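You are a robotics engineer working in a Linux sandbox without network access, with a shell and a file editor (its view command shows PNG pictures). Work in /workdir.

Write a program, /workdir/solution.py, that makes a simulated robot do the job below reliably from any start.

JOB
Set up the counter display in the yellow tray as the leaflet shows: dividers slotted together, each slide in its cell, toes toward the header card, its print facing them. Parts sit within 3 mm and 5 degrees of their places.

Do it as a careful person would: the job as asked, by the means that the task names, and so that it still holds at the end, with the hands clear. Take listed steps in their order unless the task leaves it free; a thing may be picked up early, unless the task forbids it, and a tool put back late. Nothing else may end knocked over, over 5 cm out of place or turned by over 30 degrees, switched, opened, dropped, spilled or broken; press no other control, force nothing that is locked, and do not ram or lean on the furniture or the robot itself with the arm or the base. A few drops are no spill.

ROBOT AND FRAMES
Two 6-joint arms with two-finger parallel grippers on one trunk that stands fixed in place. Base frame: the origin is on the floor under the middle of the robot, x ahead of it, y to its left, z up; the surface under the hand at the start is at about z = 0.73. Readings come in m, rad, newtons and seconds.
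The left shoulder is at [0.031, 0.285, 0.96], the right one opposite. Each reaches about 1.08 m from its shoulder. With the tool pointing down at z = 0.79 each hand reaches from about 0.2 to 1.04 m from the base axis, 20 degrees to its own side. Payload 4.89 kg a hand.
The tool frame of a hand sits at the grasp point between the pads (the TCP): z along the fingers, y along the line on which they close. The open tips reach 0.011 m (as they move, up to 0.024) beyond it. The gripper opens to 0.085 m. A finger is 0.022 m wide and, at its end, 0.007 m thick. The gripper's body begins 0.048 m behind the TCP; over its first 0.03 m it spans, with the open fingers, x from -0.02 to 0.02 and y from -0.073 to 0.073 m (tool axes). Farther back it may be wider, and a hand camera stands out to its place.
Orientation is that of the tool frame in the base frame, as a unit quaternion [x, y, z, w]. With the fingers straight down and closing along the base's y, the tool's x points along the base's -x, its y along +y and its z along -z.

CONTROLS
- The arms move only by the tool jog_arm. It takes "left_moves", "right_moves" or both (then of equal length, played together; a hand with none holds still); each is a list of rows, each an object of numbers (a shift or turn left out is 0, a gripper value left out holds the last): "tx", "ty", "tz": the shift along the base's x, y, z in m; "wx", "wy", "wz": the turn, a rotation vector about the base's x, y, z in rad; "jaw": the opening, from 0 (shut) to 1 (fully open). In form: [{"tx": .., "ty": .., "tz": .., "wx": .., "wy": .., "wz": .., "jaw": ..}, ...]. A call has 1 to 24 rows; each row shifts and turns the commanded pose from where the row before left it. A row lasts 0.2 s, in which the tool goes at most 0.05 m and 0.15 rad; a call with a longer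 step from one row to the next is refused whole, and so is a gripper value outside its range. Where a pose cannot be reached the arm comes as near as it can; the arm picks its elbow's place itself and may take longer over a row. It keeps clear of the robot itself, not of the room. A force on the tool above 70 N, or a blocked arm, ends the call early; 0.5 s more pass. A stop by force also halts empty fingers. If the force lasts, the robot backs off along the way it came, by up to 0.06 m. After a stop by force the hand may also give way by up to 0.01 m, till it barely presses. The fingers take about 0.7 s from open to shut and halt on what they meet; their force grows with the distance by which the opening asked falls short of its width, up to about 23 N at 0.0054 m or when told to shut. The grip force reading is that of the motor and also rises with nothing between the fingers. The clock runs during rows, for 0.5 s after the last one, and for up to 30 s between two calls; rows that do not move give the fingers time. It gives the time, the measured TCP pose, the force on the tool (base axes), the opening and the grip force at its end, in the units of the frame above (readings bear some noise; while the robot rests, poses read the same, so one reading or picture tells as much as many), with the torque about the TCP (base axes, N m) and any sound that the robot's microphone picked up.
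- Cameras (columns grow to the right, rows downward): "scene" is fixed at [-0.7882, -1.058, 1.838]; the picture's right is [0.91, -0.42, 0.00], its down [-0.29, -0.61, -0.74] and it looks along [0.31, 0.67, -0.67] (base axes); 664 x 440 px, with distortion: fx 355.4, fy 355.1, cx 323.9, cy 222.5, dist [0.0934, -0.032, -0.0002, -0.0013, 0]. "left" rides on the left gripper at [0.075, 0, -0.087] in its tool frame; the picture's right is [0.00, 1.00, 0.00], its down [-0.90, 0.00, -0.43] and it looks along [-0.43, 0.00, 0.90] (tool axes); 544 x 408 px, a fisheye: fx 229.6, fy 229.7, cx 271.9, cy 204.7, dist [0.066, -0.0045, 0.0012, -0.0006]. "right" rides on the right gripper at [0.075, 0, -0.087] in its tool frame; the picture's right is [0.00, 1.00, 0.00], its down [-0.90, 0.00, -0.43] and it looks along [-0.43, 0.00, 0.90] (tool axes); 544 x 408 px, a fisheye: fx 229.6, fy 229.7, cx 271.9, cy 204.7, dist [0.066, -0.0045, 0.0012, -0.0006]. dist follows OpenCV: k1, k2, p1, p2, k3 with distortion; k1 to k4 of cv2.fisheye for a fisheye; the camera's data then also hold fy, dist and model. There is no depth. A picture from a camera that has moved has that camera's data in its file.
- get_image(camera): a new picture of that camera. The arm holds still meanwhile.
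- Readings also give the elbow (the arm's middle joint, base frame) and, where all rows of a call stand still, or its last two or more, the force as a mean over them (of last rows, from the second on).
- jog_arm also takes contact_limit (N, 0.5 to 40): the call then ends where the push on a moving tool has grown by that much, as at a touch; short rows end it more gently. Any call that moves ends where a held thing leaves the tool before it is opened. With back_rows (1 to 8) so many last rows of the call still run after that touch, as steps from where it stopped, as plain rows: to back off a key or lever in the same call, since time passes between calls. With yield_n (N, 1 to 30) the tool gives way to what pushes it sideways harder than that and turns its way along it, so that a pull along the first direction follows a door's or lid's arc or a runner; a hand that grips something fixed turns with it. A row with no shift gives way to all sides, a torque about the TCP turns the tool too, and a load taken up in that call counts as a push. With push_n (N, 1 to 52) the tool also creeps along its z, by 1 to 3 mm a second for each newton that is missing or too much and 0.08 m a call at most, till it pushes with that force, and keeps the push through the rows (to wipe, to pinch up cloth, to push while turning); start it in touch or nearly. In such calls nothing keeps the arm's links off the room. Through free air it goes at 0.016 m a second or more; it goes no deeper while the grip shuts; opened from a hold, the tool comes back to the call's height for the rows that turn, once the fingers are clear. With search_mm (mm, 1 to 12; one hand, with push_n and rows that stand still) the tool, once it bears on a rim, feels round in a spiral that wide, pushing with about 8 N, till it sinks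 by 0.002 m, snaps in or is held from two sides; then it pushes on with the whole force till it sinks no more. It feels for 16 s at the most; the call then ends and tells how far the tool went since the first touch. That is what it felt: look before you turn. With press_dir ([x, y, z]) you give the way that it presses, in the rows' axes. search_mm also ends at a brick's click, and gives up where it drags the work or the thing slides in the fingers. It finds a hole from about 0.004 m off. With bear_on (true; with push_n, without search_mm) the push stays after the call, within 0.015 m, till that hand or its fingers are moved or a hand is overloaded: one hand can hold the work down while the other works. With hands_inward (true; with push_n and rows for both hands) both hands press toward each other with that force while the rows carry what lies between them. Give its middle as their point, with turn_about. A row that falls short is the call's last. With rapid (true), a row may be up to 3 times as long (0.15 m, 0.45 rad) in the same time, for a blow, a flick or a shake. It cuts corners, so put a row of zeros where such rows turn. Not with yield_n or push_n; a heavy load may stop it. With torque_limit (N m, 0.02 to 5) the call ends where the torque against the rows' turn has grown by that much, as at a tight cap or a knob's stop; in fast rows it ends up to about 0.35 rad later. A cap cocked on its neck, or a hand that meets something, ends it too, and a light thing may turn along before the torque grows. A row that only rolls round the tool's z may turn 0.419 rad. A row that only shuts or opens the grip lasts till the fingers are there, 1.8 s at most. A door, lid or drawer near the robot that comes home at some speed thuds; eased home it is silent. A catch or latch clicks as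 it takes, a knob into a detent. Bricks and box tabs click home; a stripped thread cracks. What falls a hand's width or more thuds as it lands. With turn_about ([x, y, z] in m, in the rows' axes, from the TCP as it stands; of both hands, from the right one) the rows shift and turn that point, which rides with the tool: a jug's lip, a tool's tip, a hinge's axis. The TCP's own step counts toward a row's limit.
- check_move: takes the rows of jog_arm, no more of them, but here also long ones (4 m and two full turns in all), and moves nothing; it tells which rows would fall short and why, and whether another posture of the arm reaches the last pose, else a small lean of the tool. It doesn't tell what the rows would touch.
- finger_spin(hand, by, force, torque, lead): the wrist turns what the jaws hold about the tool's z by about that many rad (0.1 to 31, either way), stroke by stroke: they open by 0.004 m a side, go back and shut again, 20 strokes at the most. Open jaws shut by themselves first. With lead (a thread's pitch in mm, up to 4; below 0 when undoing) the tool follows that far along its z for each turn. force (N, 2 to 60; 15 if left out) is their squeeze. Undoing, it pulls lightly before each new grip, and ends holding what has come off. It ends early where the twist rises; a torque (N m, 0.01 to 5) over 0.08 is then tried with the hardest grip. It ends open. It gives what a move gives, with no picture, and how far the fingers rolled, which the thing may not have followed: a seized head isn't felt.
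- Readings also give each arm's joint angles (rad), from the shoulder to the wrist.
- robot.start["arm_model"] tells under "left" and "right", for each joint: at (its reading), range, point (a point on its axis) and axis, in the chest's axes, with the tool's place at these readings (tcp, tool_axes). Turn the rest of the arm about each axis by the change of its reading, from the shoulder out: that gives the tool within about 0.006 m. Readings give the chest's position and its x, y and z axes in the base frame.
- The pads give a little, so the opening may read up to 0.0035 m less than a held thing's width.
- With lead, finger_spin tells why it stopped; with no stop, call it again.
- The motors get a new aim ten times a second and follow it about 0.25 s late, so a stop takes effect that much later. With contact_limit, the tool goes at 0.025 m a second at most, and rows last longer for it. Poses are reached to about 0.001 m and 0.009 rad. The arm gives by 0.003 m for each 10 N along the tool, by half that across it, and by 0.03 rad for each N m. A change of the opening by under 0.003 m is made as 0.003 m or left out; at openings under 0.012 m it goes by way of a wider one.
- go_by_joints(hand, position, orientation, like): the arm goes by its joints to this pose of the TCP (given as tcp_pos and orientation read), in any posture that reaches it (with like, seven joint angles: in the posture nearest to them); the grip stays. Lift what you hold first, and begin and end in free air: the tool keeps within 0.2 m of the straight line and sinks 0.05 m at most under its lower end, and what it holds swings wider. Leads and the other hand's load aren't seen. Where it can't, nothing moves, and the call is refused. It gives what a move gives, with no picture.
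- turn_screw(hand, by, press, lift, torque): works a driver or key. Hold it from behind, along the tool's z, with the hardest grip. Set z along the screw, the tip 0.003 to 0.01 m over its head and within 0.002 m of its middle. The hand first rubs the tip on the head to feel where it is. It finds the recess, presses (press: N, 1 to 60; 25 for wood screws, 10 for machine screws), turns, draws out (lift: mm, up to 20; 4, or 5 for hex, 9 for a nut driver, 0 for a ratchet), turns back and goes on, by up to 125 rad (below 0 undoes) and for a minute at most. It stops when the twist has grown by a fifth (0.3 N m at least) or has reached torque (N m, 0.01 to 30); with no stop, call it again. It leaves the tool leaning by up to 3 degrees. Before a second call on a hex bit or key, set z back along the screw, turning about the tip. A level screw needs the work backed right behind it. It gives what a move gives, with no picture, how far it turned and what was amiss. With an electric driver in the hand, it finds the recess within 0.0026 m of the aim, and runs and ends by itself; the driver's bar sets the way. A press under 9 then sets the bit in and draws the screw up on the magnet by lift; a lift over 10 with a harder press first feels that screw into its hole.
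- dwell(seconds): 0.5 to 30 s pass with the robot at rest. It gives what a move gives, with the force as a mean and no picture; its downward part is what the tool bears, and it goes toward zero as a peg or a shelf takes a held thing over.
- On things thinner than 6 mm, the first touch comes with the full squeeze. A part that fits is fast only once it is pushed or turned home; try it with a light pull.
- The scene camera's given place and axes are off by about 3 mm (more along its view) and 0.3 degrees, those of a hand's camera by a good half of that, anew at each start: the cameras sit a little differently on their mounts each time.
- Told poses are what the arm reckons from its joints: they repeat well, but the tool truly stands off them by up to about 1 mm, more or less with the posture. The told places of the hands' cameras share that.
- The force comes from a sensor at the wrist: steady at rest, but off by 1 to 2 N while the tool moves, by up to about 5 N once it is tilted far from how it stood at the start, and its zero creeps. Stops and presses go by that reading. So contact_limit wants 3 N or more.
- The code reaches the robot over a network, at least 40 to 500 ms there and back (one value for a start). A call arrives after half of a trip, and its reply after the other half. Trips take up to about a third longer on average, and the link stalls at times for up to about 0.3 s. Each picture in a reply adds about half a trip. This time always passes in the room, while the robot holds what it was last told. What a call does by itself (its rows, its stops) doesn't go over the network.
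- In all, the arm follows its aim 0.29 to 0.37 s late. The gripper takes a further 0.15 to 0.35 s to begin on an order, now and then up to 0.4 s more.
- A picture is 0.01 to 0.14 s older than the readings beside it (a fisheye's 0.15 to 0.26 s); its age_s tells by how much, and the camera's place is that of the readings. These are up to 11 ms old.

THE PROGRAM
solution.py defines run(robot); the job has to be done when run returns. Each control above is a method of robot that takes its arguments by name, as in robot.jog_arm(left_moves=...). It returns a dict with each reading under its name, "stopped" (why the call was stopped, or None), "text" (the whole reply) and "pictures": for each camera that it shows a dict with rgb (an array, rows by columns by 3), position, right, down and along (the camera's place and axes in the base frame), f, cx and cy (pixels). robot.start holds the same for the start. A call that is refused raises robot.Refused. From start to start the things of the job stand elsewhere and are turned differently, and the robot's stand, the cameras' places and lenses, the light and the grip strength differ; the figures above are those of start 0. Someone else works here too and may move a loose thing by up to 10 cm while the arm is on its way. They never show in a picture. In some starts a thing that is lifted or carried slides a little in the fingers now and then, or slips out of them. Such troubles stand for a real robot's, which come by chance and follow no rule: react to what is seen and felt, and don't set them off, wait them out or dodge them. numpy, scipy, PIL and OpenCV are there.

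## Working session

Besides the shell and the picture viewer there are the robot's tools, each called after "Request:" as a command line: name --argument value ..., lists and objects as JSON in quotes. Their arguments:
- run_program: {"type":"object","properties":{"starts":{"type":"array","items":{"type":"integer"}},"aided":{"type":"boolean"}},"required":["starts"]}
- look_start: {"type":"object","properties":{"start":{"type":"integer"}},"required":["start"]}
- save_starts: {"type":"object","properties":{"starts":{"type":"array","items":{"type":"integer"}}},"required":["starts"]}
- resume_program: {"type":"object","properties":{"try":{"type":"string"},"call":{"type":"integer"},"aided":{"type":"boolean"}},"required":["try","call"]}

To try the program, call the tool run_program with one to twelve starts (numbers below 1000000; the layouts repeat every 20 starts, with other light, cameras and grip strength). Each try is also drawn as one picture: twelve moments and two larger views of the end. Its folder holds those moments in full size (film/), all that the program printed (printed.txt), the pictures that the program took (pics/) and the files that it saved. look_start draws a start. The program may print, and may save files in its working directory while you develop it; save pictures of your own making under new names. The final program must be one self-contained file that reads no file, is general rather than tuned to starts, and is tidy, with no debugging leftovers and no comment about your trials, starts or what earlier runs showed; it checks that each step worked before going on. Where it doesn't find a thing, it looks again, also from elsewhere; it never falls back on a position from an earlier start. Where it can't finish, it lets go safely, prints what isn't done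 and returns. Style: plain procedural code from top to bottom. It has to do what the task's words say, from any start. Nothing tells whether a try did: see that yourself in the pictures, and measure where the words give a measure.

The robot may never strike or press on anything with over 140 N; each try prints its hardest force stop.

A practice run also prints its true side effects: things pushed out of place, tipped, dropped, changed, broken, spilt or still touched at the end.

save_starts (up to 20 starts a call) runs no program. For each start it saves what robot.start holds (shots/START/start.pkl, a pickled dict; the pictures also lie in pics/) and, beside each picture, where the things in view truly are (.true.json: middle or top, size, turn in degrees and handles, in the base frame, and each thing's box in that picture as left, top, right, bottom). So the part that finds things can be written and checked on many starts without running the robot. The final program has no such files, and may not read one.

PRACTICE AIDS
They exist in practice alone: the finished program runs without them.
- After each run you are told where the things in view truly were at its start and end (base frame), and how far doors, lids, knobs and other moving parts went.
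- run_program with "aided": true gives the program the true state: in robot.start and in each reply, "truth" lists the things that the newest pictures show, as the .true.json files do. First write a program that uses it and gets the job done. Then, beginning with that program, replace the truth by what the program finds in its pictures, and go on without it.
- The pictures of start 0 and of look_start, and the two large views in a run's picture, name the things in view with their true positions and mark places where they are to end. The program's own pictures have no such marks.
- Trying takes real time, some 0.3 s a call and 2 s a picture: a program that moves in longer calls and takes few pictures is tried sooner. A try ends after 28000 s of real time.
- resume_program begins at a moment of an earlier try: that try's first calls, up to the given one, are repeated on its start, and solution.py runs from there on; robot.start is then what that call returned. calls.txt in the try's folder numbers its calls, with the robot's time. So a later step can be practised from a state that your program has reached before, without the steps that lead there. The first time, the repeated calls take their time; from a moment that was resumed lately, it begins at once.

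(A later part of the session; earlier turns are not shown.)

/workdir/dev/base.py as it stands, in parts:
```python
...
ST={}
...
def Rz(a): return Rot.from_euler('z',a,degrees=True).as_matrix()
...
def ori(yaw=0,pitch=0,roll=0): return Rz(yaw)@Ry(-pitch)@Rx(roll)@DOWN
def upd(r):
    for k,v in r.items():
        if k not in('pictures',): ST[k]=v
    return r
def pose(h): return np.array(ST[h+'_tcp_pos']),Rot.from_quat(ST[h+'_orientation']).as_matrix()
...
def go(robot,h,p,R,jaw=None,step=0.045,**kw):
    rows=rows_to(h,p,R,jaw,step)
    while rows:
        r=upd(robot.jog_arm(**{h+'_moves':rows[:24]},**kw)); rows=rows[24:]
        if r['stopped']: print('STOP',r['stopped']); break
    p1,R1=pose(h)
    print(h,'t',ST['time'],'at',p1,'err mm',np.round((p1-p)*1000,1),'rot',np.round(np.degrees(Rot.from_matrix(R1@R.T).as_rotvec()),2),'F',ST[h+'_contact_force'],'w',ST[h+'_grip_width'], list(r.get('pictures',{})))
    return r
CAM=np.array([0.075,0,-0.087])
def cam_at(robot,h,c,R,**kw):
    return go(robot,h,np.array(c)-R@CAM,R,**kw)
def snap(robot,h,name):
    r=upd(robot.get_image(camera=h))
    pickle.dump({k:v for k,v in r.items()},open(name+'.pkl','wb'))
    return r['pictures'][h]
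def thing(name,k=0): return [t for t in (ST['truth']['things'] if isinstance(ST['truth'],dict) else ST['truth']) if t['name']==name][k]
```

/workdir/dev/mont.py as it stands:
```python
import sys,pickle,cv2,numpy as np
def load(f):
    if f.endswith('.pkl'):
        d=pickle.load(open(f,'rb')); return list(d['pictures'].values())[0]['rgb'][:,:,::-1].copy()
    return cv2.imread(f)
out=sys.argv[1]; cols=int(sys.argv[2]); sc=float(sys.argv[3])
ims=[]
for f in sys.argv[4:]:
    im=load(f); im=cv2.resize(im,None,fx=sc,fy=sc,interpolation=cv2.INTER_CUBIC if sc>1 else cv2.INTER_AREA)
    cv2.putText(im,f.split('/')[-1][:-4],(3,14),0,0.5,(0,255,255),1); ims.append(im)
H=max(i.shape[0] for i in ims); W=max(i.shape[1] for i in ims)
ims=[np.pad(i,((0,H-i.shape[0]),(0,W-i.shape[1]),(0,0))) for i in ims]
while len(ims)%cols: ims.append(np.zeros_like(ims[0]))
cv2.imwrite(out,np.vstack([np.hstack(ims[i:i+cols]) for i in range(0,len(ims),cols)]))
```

View /tmp/l0.png

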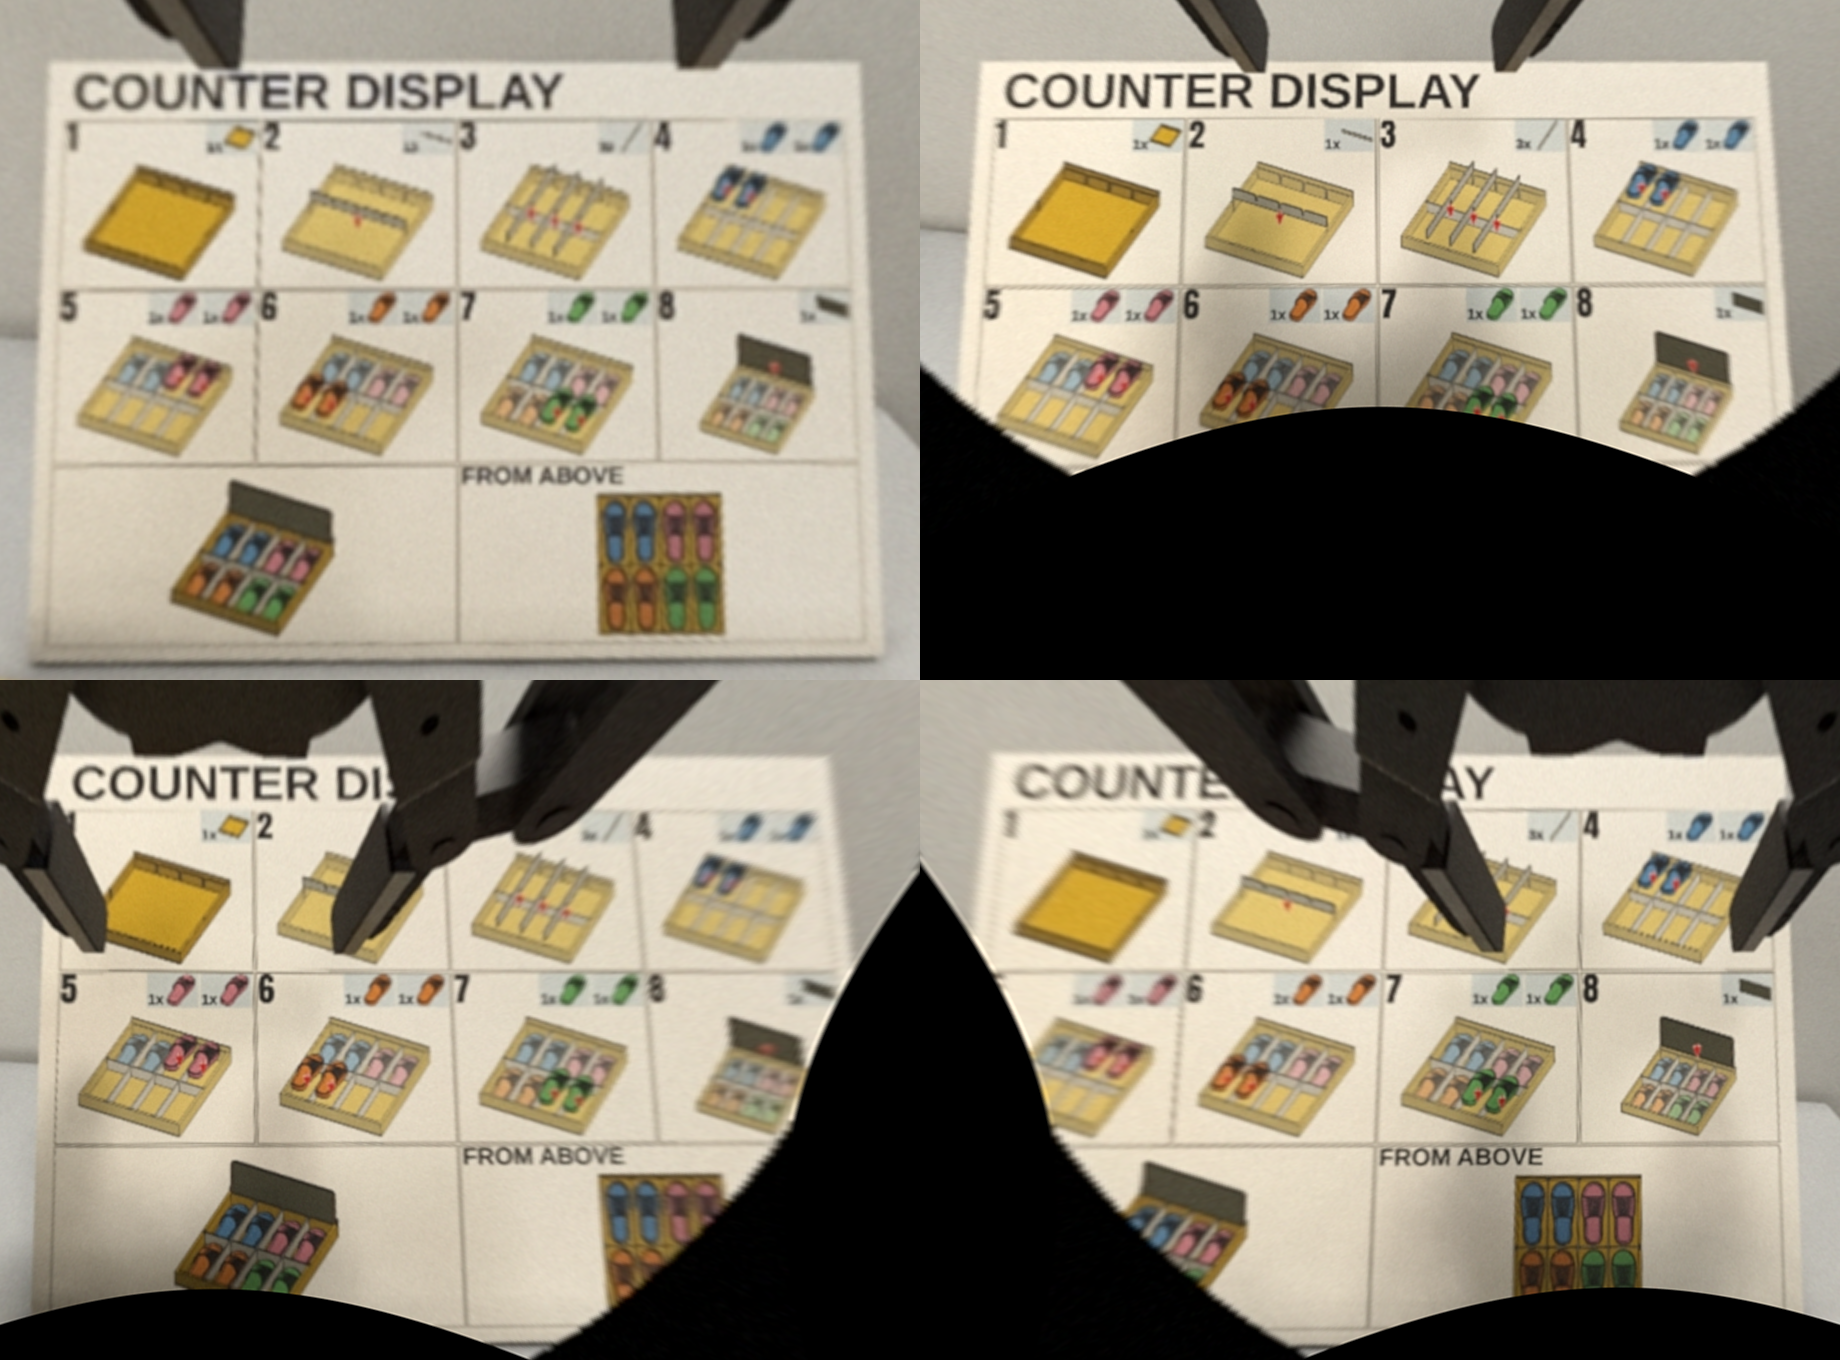

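```bash
cd /workdir/runs/003_start0; python3 ../../dev/mont.py /tmp/a.png 2 1.7 tray0.pkl tray2.pkl tray3.pkl tray4.pkl; python3 ../../dev/mont.py /tmp/b.png 2 1.7 stand?.pkl
```

```text
(no output)
```

View /tmp/a.png

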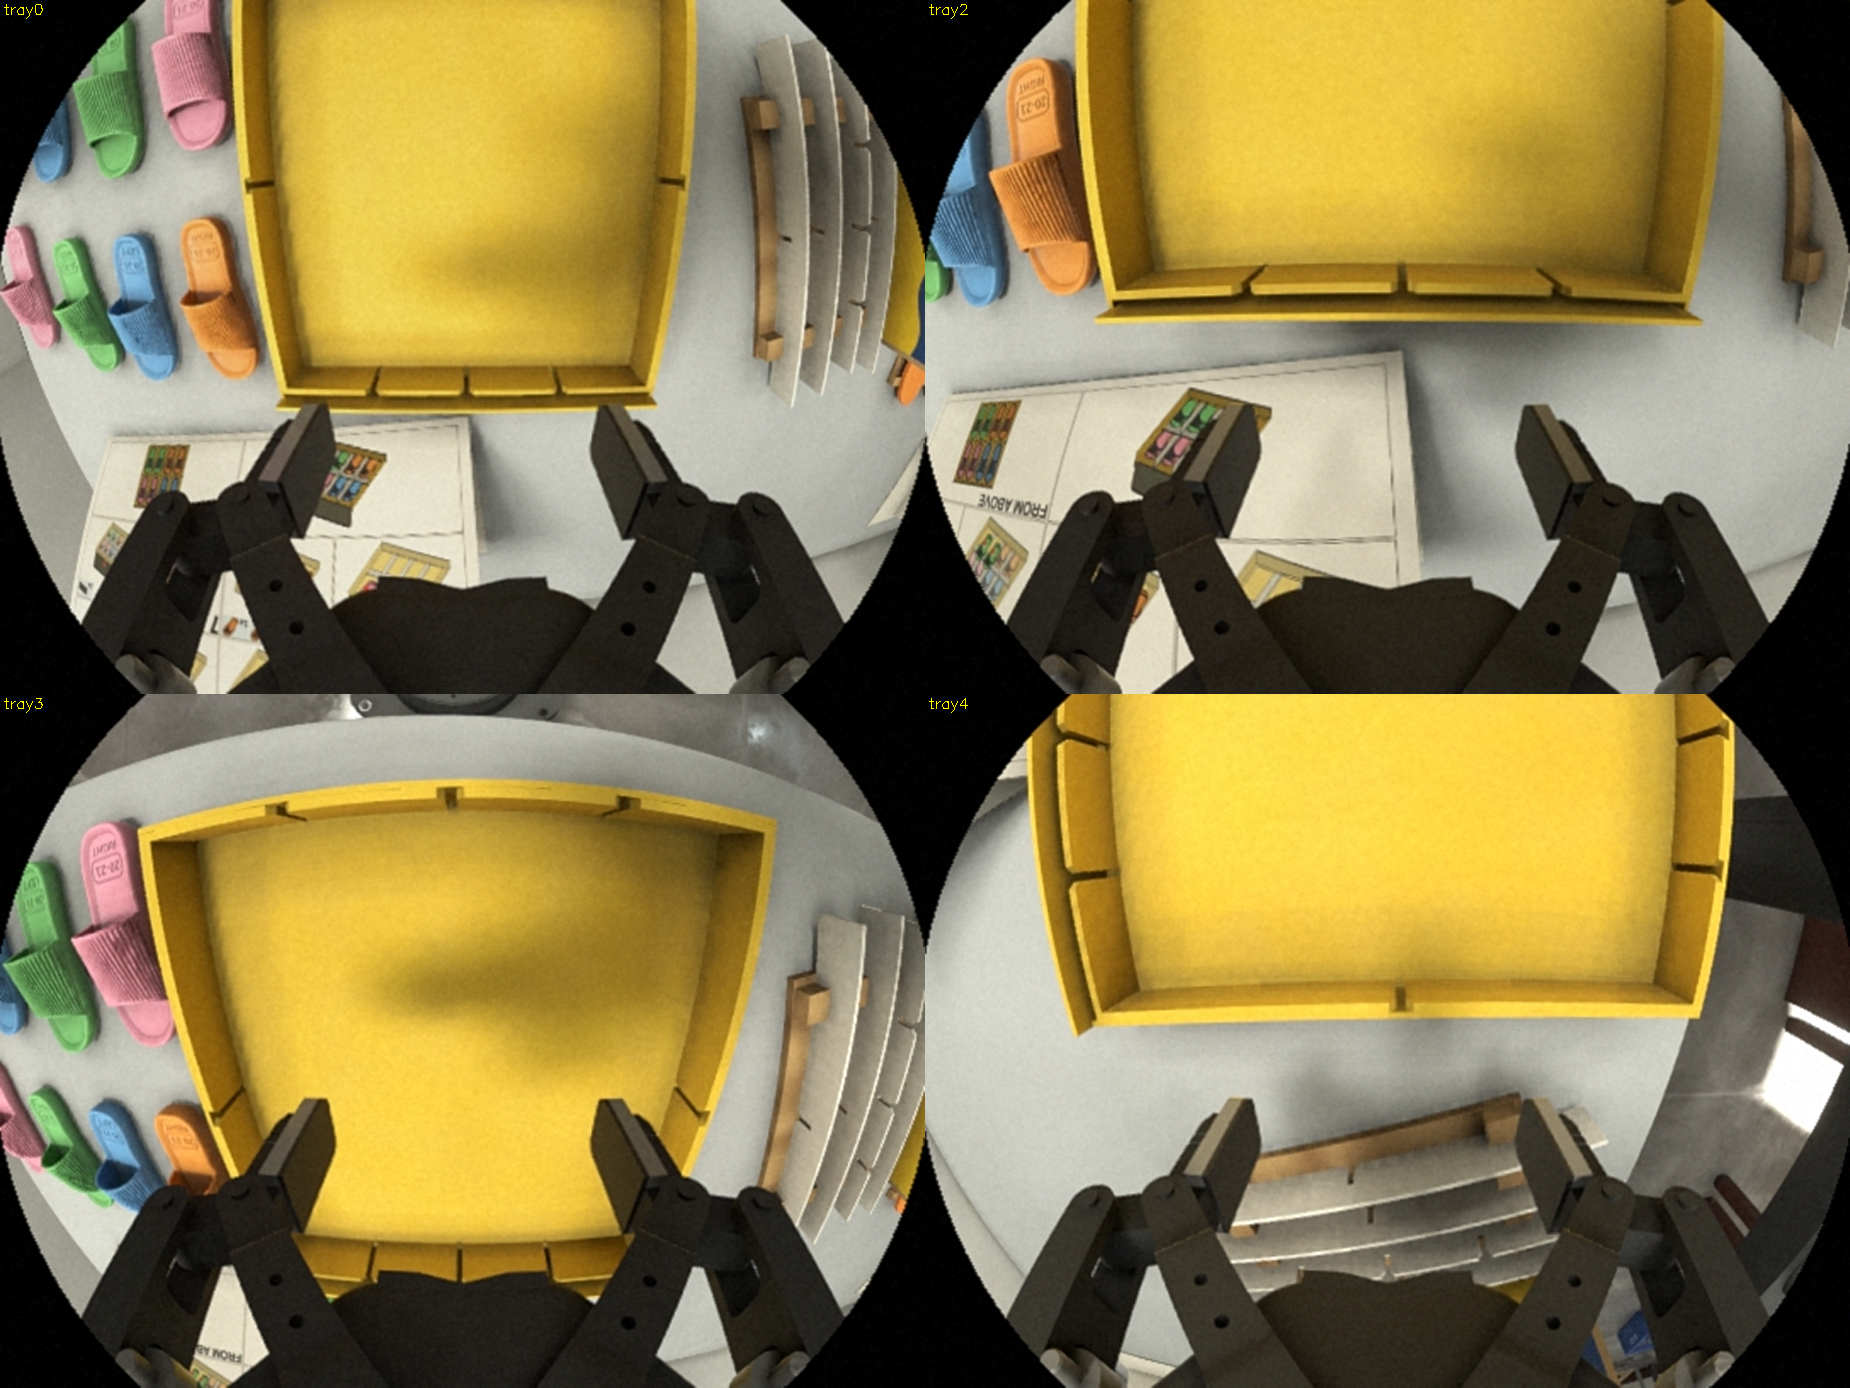

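View /tmp/b.png

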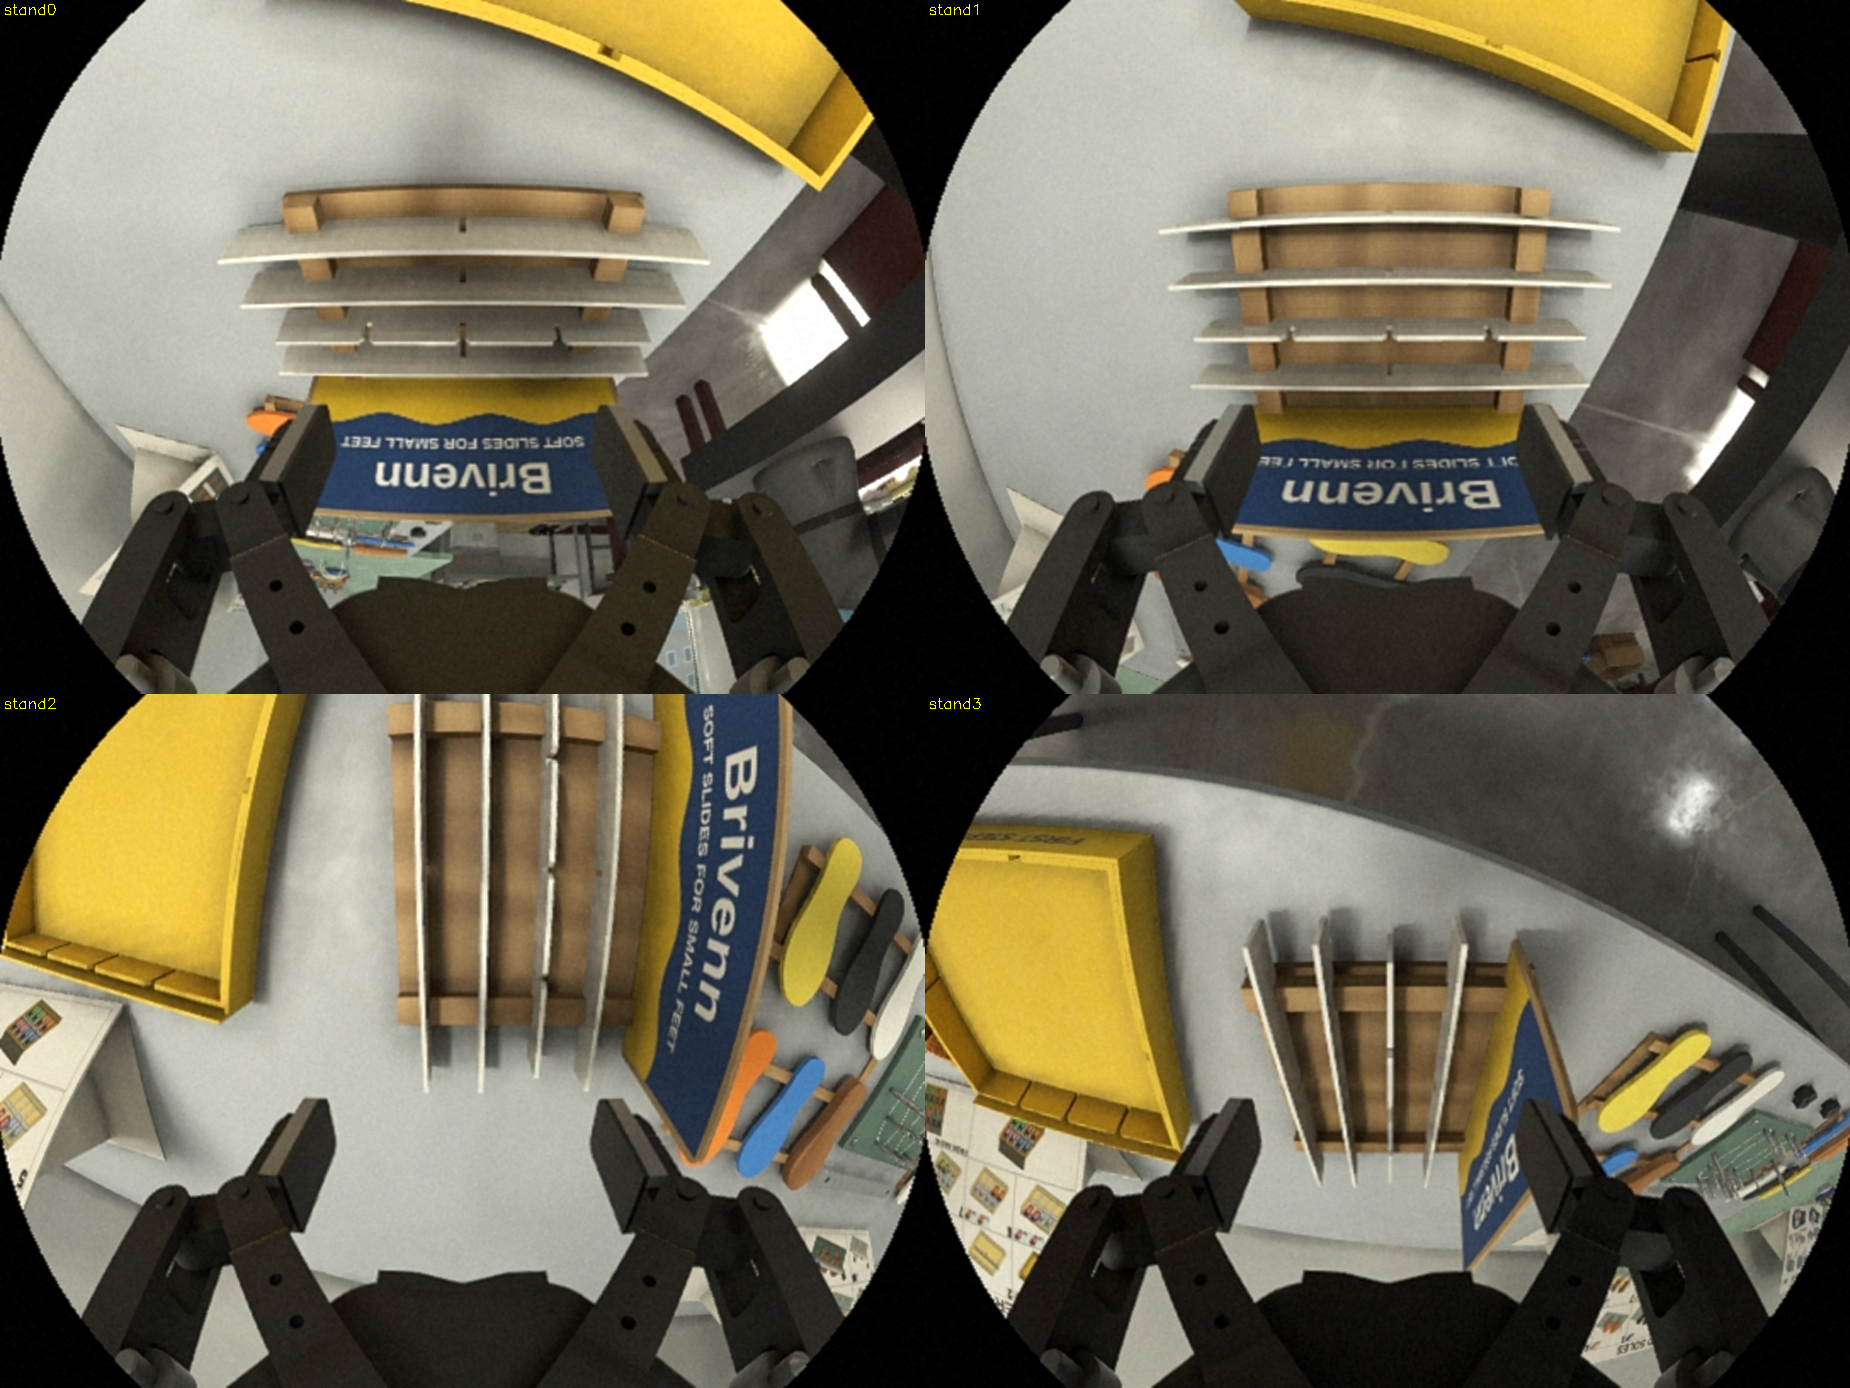

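```bash
cd /workdir; cat > dev/e2.py <<'E'
def run(robot):
    upd(robot.start)
    L=thing('leaflet'); c=np.array(L['centre']); yaw=L['yaw']+90
    T=thing('display tray'); S=thing('card stand')
    sl=[t for t in ST['truth'] if 'slide' in t['name']]
    go(robot,'left',[0.5,0.35,1.05],ori())
    n=Rz(yaw)@np.array([-0.89,0,0.45]); u=Rz(yaw)@np.array([0,1.,0]); v=np.cross(n,u)*-1
    cam_at(robot,'right',c+n*0.15-u*0.1-v*0.075+np.array([0,0,0.03]),ori(yaw,30)); snap(robot,'right','leaf0')
    go(robot,'right',[0.6,-0.3,0.95],ori())
    k=0
    for s in (sl[2],sl[4]):
        p=np.array(s['centre']); y=s['yaw']+90
        for (dx,dy,z,yy,pp) in [(0,0,0.89,0,0),(0.03,0,0.89,90,0),(0,0,0.89,-90,0),(0,-0.13,0.86,90,20),(0.1,0,0.9,180,0),(-0.13,0,0.88,0,10)]:
            go(robot,'right',np.r_[pose('right')[0][:2],0.86],pose('right')[1])
            cam_at(robot,'right',np.r_[(p+Rz(y)@[dx,dy,0])[:2],z],ori(y+yy,pp)); snap(robot,'right','sl%d'%k); k+=1
            if yy==180: go(robot,'right',np.r_[pose('right')[0][:2],0.86],ori(90))
    go(robot,'right',[0.45,-0.45,1.05],ori())
    t=np.array(T['centre']); ty=T['yaw']+90
    k=0
    for (dx,dy,z,yy,pp) in [(-0.05,0,1.06,0,0),(0,-0.05,1.06,90,0),(0.05,0,1.06,179,0),(0,0.05,1.06,90,0),(0,0.05,1.06,-90,0),(0,-0.135,0.875,-90,-10),(0,-0.135,0.85,0,-20),(0,0.135,0.85,0,-20),(-0.148,0,0.85,0,-10),(-0.148,0.067,0.85,0,-10),(0.148,0.0,0.86,0,-20),(0.148,0.135,0.86,0,-20),(0.03,0,0.84,0,25),(0,0.02,0.84,90,25),(0.148,0.135,0.86,90,-10),(0.148,0.2,0.86,-90,20)]:
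        p0,R0=pose('left'); R=ori(ty+yy,pp); tgt=np.r_[(t+Rz(ty)@[dx,dy,0])[:2],z]
        go(robot,'left',np.r_[p0[:2],max(0.92,p0[2])],R0)
        q=tgt-R@CAM
        go(robot,'left',np.r_[q[:2],max(0.92,q[2])],R)
        cam_at(robot,'left',tgt,R,contact_limit=None) if 0 else cam_at(robot,'left',tgt,R)
        snap(robot,'left','tray%02d'%k); k+=1
    go(robot,'left',np.r_[pose('left')[0][:2],0.95],pose('left')[1])
E
cat dev/base.py dev/e2.py > solution.py
```

```text
(no output)
```

Request:
run_program --starts '[0]' --aided true

```text
start 0: the program ran to its end; ended at 182 s after 108 calls; force stops 0; side effects: none; picture: runs/004_start0/film.png
truly, at the start (base frame, m): display tray middle [0.579, 0.034, 0.756], turned -88.0 degrees; three-slot divider middle [0.572, 0.358, 0.755], turned 18.0 degrees; one-slot divider middle [0.56, 0.394, 0.755], turned 18.0 degrees; one-slot divider middle [0.583, 0.322, 0.755], turned 18.0 degrees; one-slot divider middle [0.595, 0.286, 0.755], turned 18.0 degrees; header card middle [0.549, 0.427, 0.805], turned 18.0 degrees; blue slide middle [0.677, -0.242, 0.752], turned -93.0 degrees; blue slide middle [0.483, -0.337, 0.752], turned -92.0 degrees; pink slide middle [0.65, -0.419, 0.752], turned -90.0 degrees; pink slide middle [0.486, -0.161, 0.752], turned -85.0 degrees; orange slide middle [0.473, -0.417, 0.752], turned -86.0 degrees; orange slide middle [0.67, -0.158, 0.752], turned -87.0 degrees; green slide middle [0.494, -0.244, 0.752], turned -88.0 degrees; green slide middle [0.672, -0.324, 0.752], turned -84.0 degrees; card stand middle [0.572, 0.358, 0.741], turned -72.0 degrees; leaflet middle [0.896, -0.149, 0.863], turned -81.0 degrees
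truly, at the end (base frame, m): display tray middle [0.58, 0.034, 0.756], turned -88.0 degrees; three-slot divider middle [0.572, 0.358, 0.755], turned 18.0 degrees; one-slot divider middle [0.56, 0.394, 0.755], turned 18.0 degrees; one-slot divider middle [0.583, 0.322, 0.755], turned 18.0 degrees; one-slot divider middle [0.595, 0.286, 0.755], turned 18.0 degrees; header card middle [0.549, 0.427, 0.805], turned 18.0 degrees; blue slide middle [0.677, -0.242, 0.752], turned -93.0 degrees; blue slide middle [0.483, -0.337, 0.752], turned -92.0 degrees; pink slide middle [0.65, -0.419, 0.752], turned -90.0 degrees; pink slide middle [0.486, -0.161, 0.752], turned -85.0 degrees; orange slide middle [0.473, -0.417, 0.752], turned -86.0 degrees; orange slide middle [0.67, -0.156, 0.752], turned -87.0 degrees; green slide middle [0.494, -0.244, 0.752], turned -88.0 degrees; green slide middle [0.672, -0.324, 0.752], turned -84.0 degrees; card stand middle [0.572, 0.358, 0.741], turned -72.0 degrees; leaflet middle [0.913, -0.149, 0.863], turned -85.0 degrees
 [-0.1, 0.2, -0.7] w 0.0851 []
left t 140.1 at [0.4873 0.0982 0.9194] err mm [-0.2  0.4 -0.6] rot [-0.05  0.33  0.07] F [0.5, 0.2, -0.3] w 0.0851 []
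left t 141.8 at [0.4877 0.0975 0.752 ] err mm [ 0.2 -0.3  0.7] rot [ 0.05  0.21 -0.05] F [0.4, 0.3, 0.8] w 0.0851 []
left t 144.1 at [0.4871 0.0978 0.9192] err mm [-0.6  0.3 -0.8] rot [ 0.   -0.23  0.  ] F [-0.3, 0.2, -0.8] w 0.0851 []
left t 146.6 at [0.7679 0.0404 0.9198] err mm [ 0.3 -0.2 -0.2] rot [ 0.08 -0.3  -0.27] F [0.2, 0.4, 0.2] w 0.0851 []
left t 148.4 at [0.768  0.0403 0.7538] err mm [ 0.4 -0.3  1.2] rot [-0.05  0.03  0.34] F [-0.4, 0.1, 1.0] w 0.0851 []
left t 150.7 at [0.7669 0.0405 0.919 ] err mm [-1.1  0.2 -1. ] rot [-0.12  0.13  0.02] F [-0.3, 0.3, -0.6] w 0.0851 []
left t 152.4 at [0.7634 0.1757 0.9204] err mm [0.5 0.2 0.4] rot [ 0.09  0.17 -0.15] F [0.1, -0.4, -0.1] w 0.0851 []
left t 154.2 at [0.7631 0.1755 0.7529] err mm [ 0.2 -0.   0.3] rot [0.06 0.17 0.32] F [0.2, 0.0, 0.1] w 0.0851 []
left t 156.5 at [0.763  0.1754 0.9198] err mm [-0.1 -0.1 -0.2] rot [ 0.   -0.13 -0.  ] F [0.0, 0.0, -0.4] w 0.0851 []
left t 158.6 at [0.7139 0.0387 0.9199] err mm [ 0.2 -0.  -0.1] rot [0.14 0.04 0.03] F [0.4, 1.1, -0.2] w 0.0851 []
left t 160.2 at [0.7137 0.0385 0.7927] err mm [ 0.  -0.2 -0.1] rot [0.14 0.04 0.03] F [0.5, 0.4, -0.2] w 0.0851 []
left t 162.3 at [0.714  0.0387 0.9197] err mm [ 0.3  0.2 -0.3] rot [-0.11 -0.   -0.02] F [0.5, 0.9, -0.7] w 0.0851 []
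left t 165.8 at [0.5743 0.1584 0.9201] err mm [-0.3 -0.3  0.1] rot [-0.01 -0.09 -0.11] F [-0.2, 1.0, -0.4] w 0.0851 []
left t 167.4 at [0.5745 0.159  0.7923] err mm [-0.1  0.3 -0.5] rot [ 0.07 -0.01 -0.09] F [-0.6, 0.8, 0.2] w 0.0851 []
left t 169.4 at [0.5749 0.1588 0.9208] err mm [ 0.4 -0.2  0.8] rot [-0.16 -0.16 -0.03] F [0.0, 0.7, -0.4] w 0.0851 []
left t 171.4 at [0.72   0.2332 0.9202] err mm [-0.1  0.4  0.2] rot [ 0.09  0.16 -0.22] F [0.6, 0.4, -0.6] w 0.0851 []
left t 173.1 at [0.7194 0.2327 0.7608] err mm [-0.7 -0.1 -0.5] rot [-0.14  0.11  0.19] F [0.6, 0.3, 0.0] w 0.0851 []
left t 175.4 at [0.7199 0.2325 0.9196] err mm [ 0.5 -0.2 -0.4] rot [ 0.   -0.16  0.01] F [0.8, 0.2, -0.8] w 0.0851 []
left t 178.6 at [0.7221 0.1907 0.9199] err mm [-1.3 51.8 -0.1] rot [  0.37 -25.46 -94.64] F [0.3, -0.2, -0.3] w 0.0851 []
left t 179.8 at [0.7218 0.1906 0.9188] err mm [ -1.6  51.7 114.9] rot [  0.34 -25.51 -94.86] F [0.5, -0.3, -0.2] w 0.0851 []
left t 181.4 at [0.7217 0.1909 0.9501] err mm [-0.1  0.3  0.1] rot [0. 0. 0.] F [0.3, -0.2, -0.5] w 0.0851 []
```

```bash
cd /workdir/runs/004_start0; awk '{print}' printed.txt | python3 -c "
import sys,re
for l in sys.stdin:
    m=re.search(r'err mm \[(.*?)\]',l)
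    if not m or max(abs(float(x)) for x in m.group(1).split())>1.3: print(l,end='')
"; python3 ../../dev/mont.py /tmp/a.png 3 1.15 leaf0.pkl sl[0-5].pkl sl[67].pkl;  python3 ../../dev/mont.py /tmp/b.png 3 1.15 tray0[5-9].pkl tray1[0-3].pkl
```

```text
right t 22.9 at [ 0.6504 -0.4955  0.8021] err mm [ 0.4 -1.5 -0.9] rot [ 0.24 -0.08 -0.08] F [-0.5, 0.3, 0.4] w 0.0851 []
right t 35.2 at [ 0.6699 -0.4245  0.8221] err mm [-5.1 -5.5  9.1] rot [  2.65   3.34 -18.77] F [-0.6, 0.1, -0.1] w 0.0851 []
right t 71.2 at [ 0.4912 -0.4234  0.8283] err mm [-6.7 -8.1 15.3] rot [  4.22   5.49 -29.67] F [-0.8, -0.3, -0.5] w 0.0851 []
left t 98.8 at [0.5628 0.0434 0.973 ] err mm [ 8.8  9.  -0. ] rot [ -0.46   0.11 -29.96] F [0.4, 0.2, -0.1] w 0.0851 []
left t 100.0 at [0.5629 0.0434 0.9729] err mm [ 8.9  9.  -0.1] rot [ -0.46   0.11 -29.96] F [0.5, 0.3, -0.3] w 0.0851 []
left t 105.5 at [0.5751 0.159  0.9716] err mm [ 0.5  0.1 -1.4] rot [ 0.24 -0.08  0.11] F [0.5, 0.4, 0.1] w 0.0851 []
left t 109.9 at [0.5765 0.1062 0.973 ] err mm [-3.4 97.2 -0. ] rot [  -0.      0.19 -114.96] F [0.1, 0.7, 0.0] w 0.0851 []
left t 111.1 at [0.5765 0.1063 0.9731] err mm [-3.4 97.3  0.1] rot [  -0.      0.19 -115.07] F [0.2, 0.8, 0.1] w 0.0851 []
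left t 114.0 at [0.5775 0.1061 0.9732] err mm [ -8.3 265.7  53.2] rot [  -7.22    9.7  -114.64] F [0.3, 0.6, 0.2] w 0.0851 []
left t 115.1 at [0.5775 0.106  0.9721] err mm [ -8.3 265.6 195.8] rot [  -7.21    9.71 -114.75] F [0.4, 0.4, -0.2] w 0.0851 []
left t 123.8 at [ 0.6245 -0.1031  0.7504] err mm [ 0.1 -3.6  7.8] rot [-1.94 -0.45 -0.49] F [-3.8, -5.1, 17.1] w 0.0864 []
left t 126.0 at [ 0.6238 -0.0994  0.9123] err mm [-0.7  3.7 -7.7] rot [1.83 0.26 0.49] F [-0.1, -0.1, -0.5] w 0.0851 []
left t 130.3 at [0.6159 0.1695 0.7461] err mm [ 0.9 -0.8  3.5] rot [-0.38  0.03 -0.19] F [-2.0, -1.6, 9.9] w 0.0861 []
left t 132.6 at [0.6147 0.1704 0.9171] err mm [-1.2  0.9 -2.9] rot [ 0.63 -0.21  0.24] F [0.4, 0.2, -1.0] w 0.0851 []
left t 178.6 at [0.7221 0.1907 0.9199] err mm [-1.3 51.8 -0.1] rot [  0.37 -25.46 -94.64] F [0.3, -0.2, -0.3] w 0.0851 []
left t 179.8 at [0.7218 0.1906 0.9188] err mm [ -1.6  51.7 114.9] rot [  0.34 -25.51 -94.86] F [0.5, -0.3, -0.2] w 0.0851 []
```

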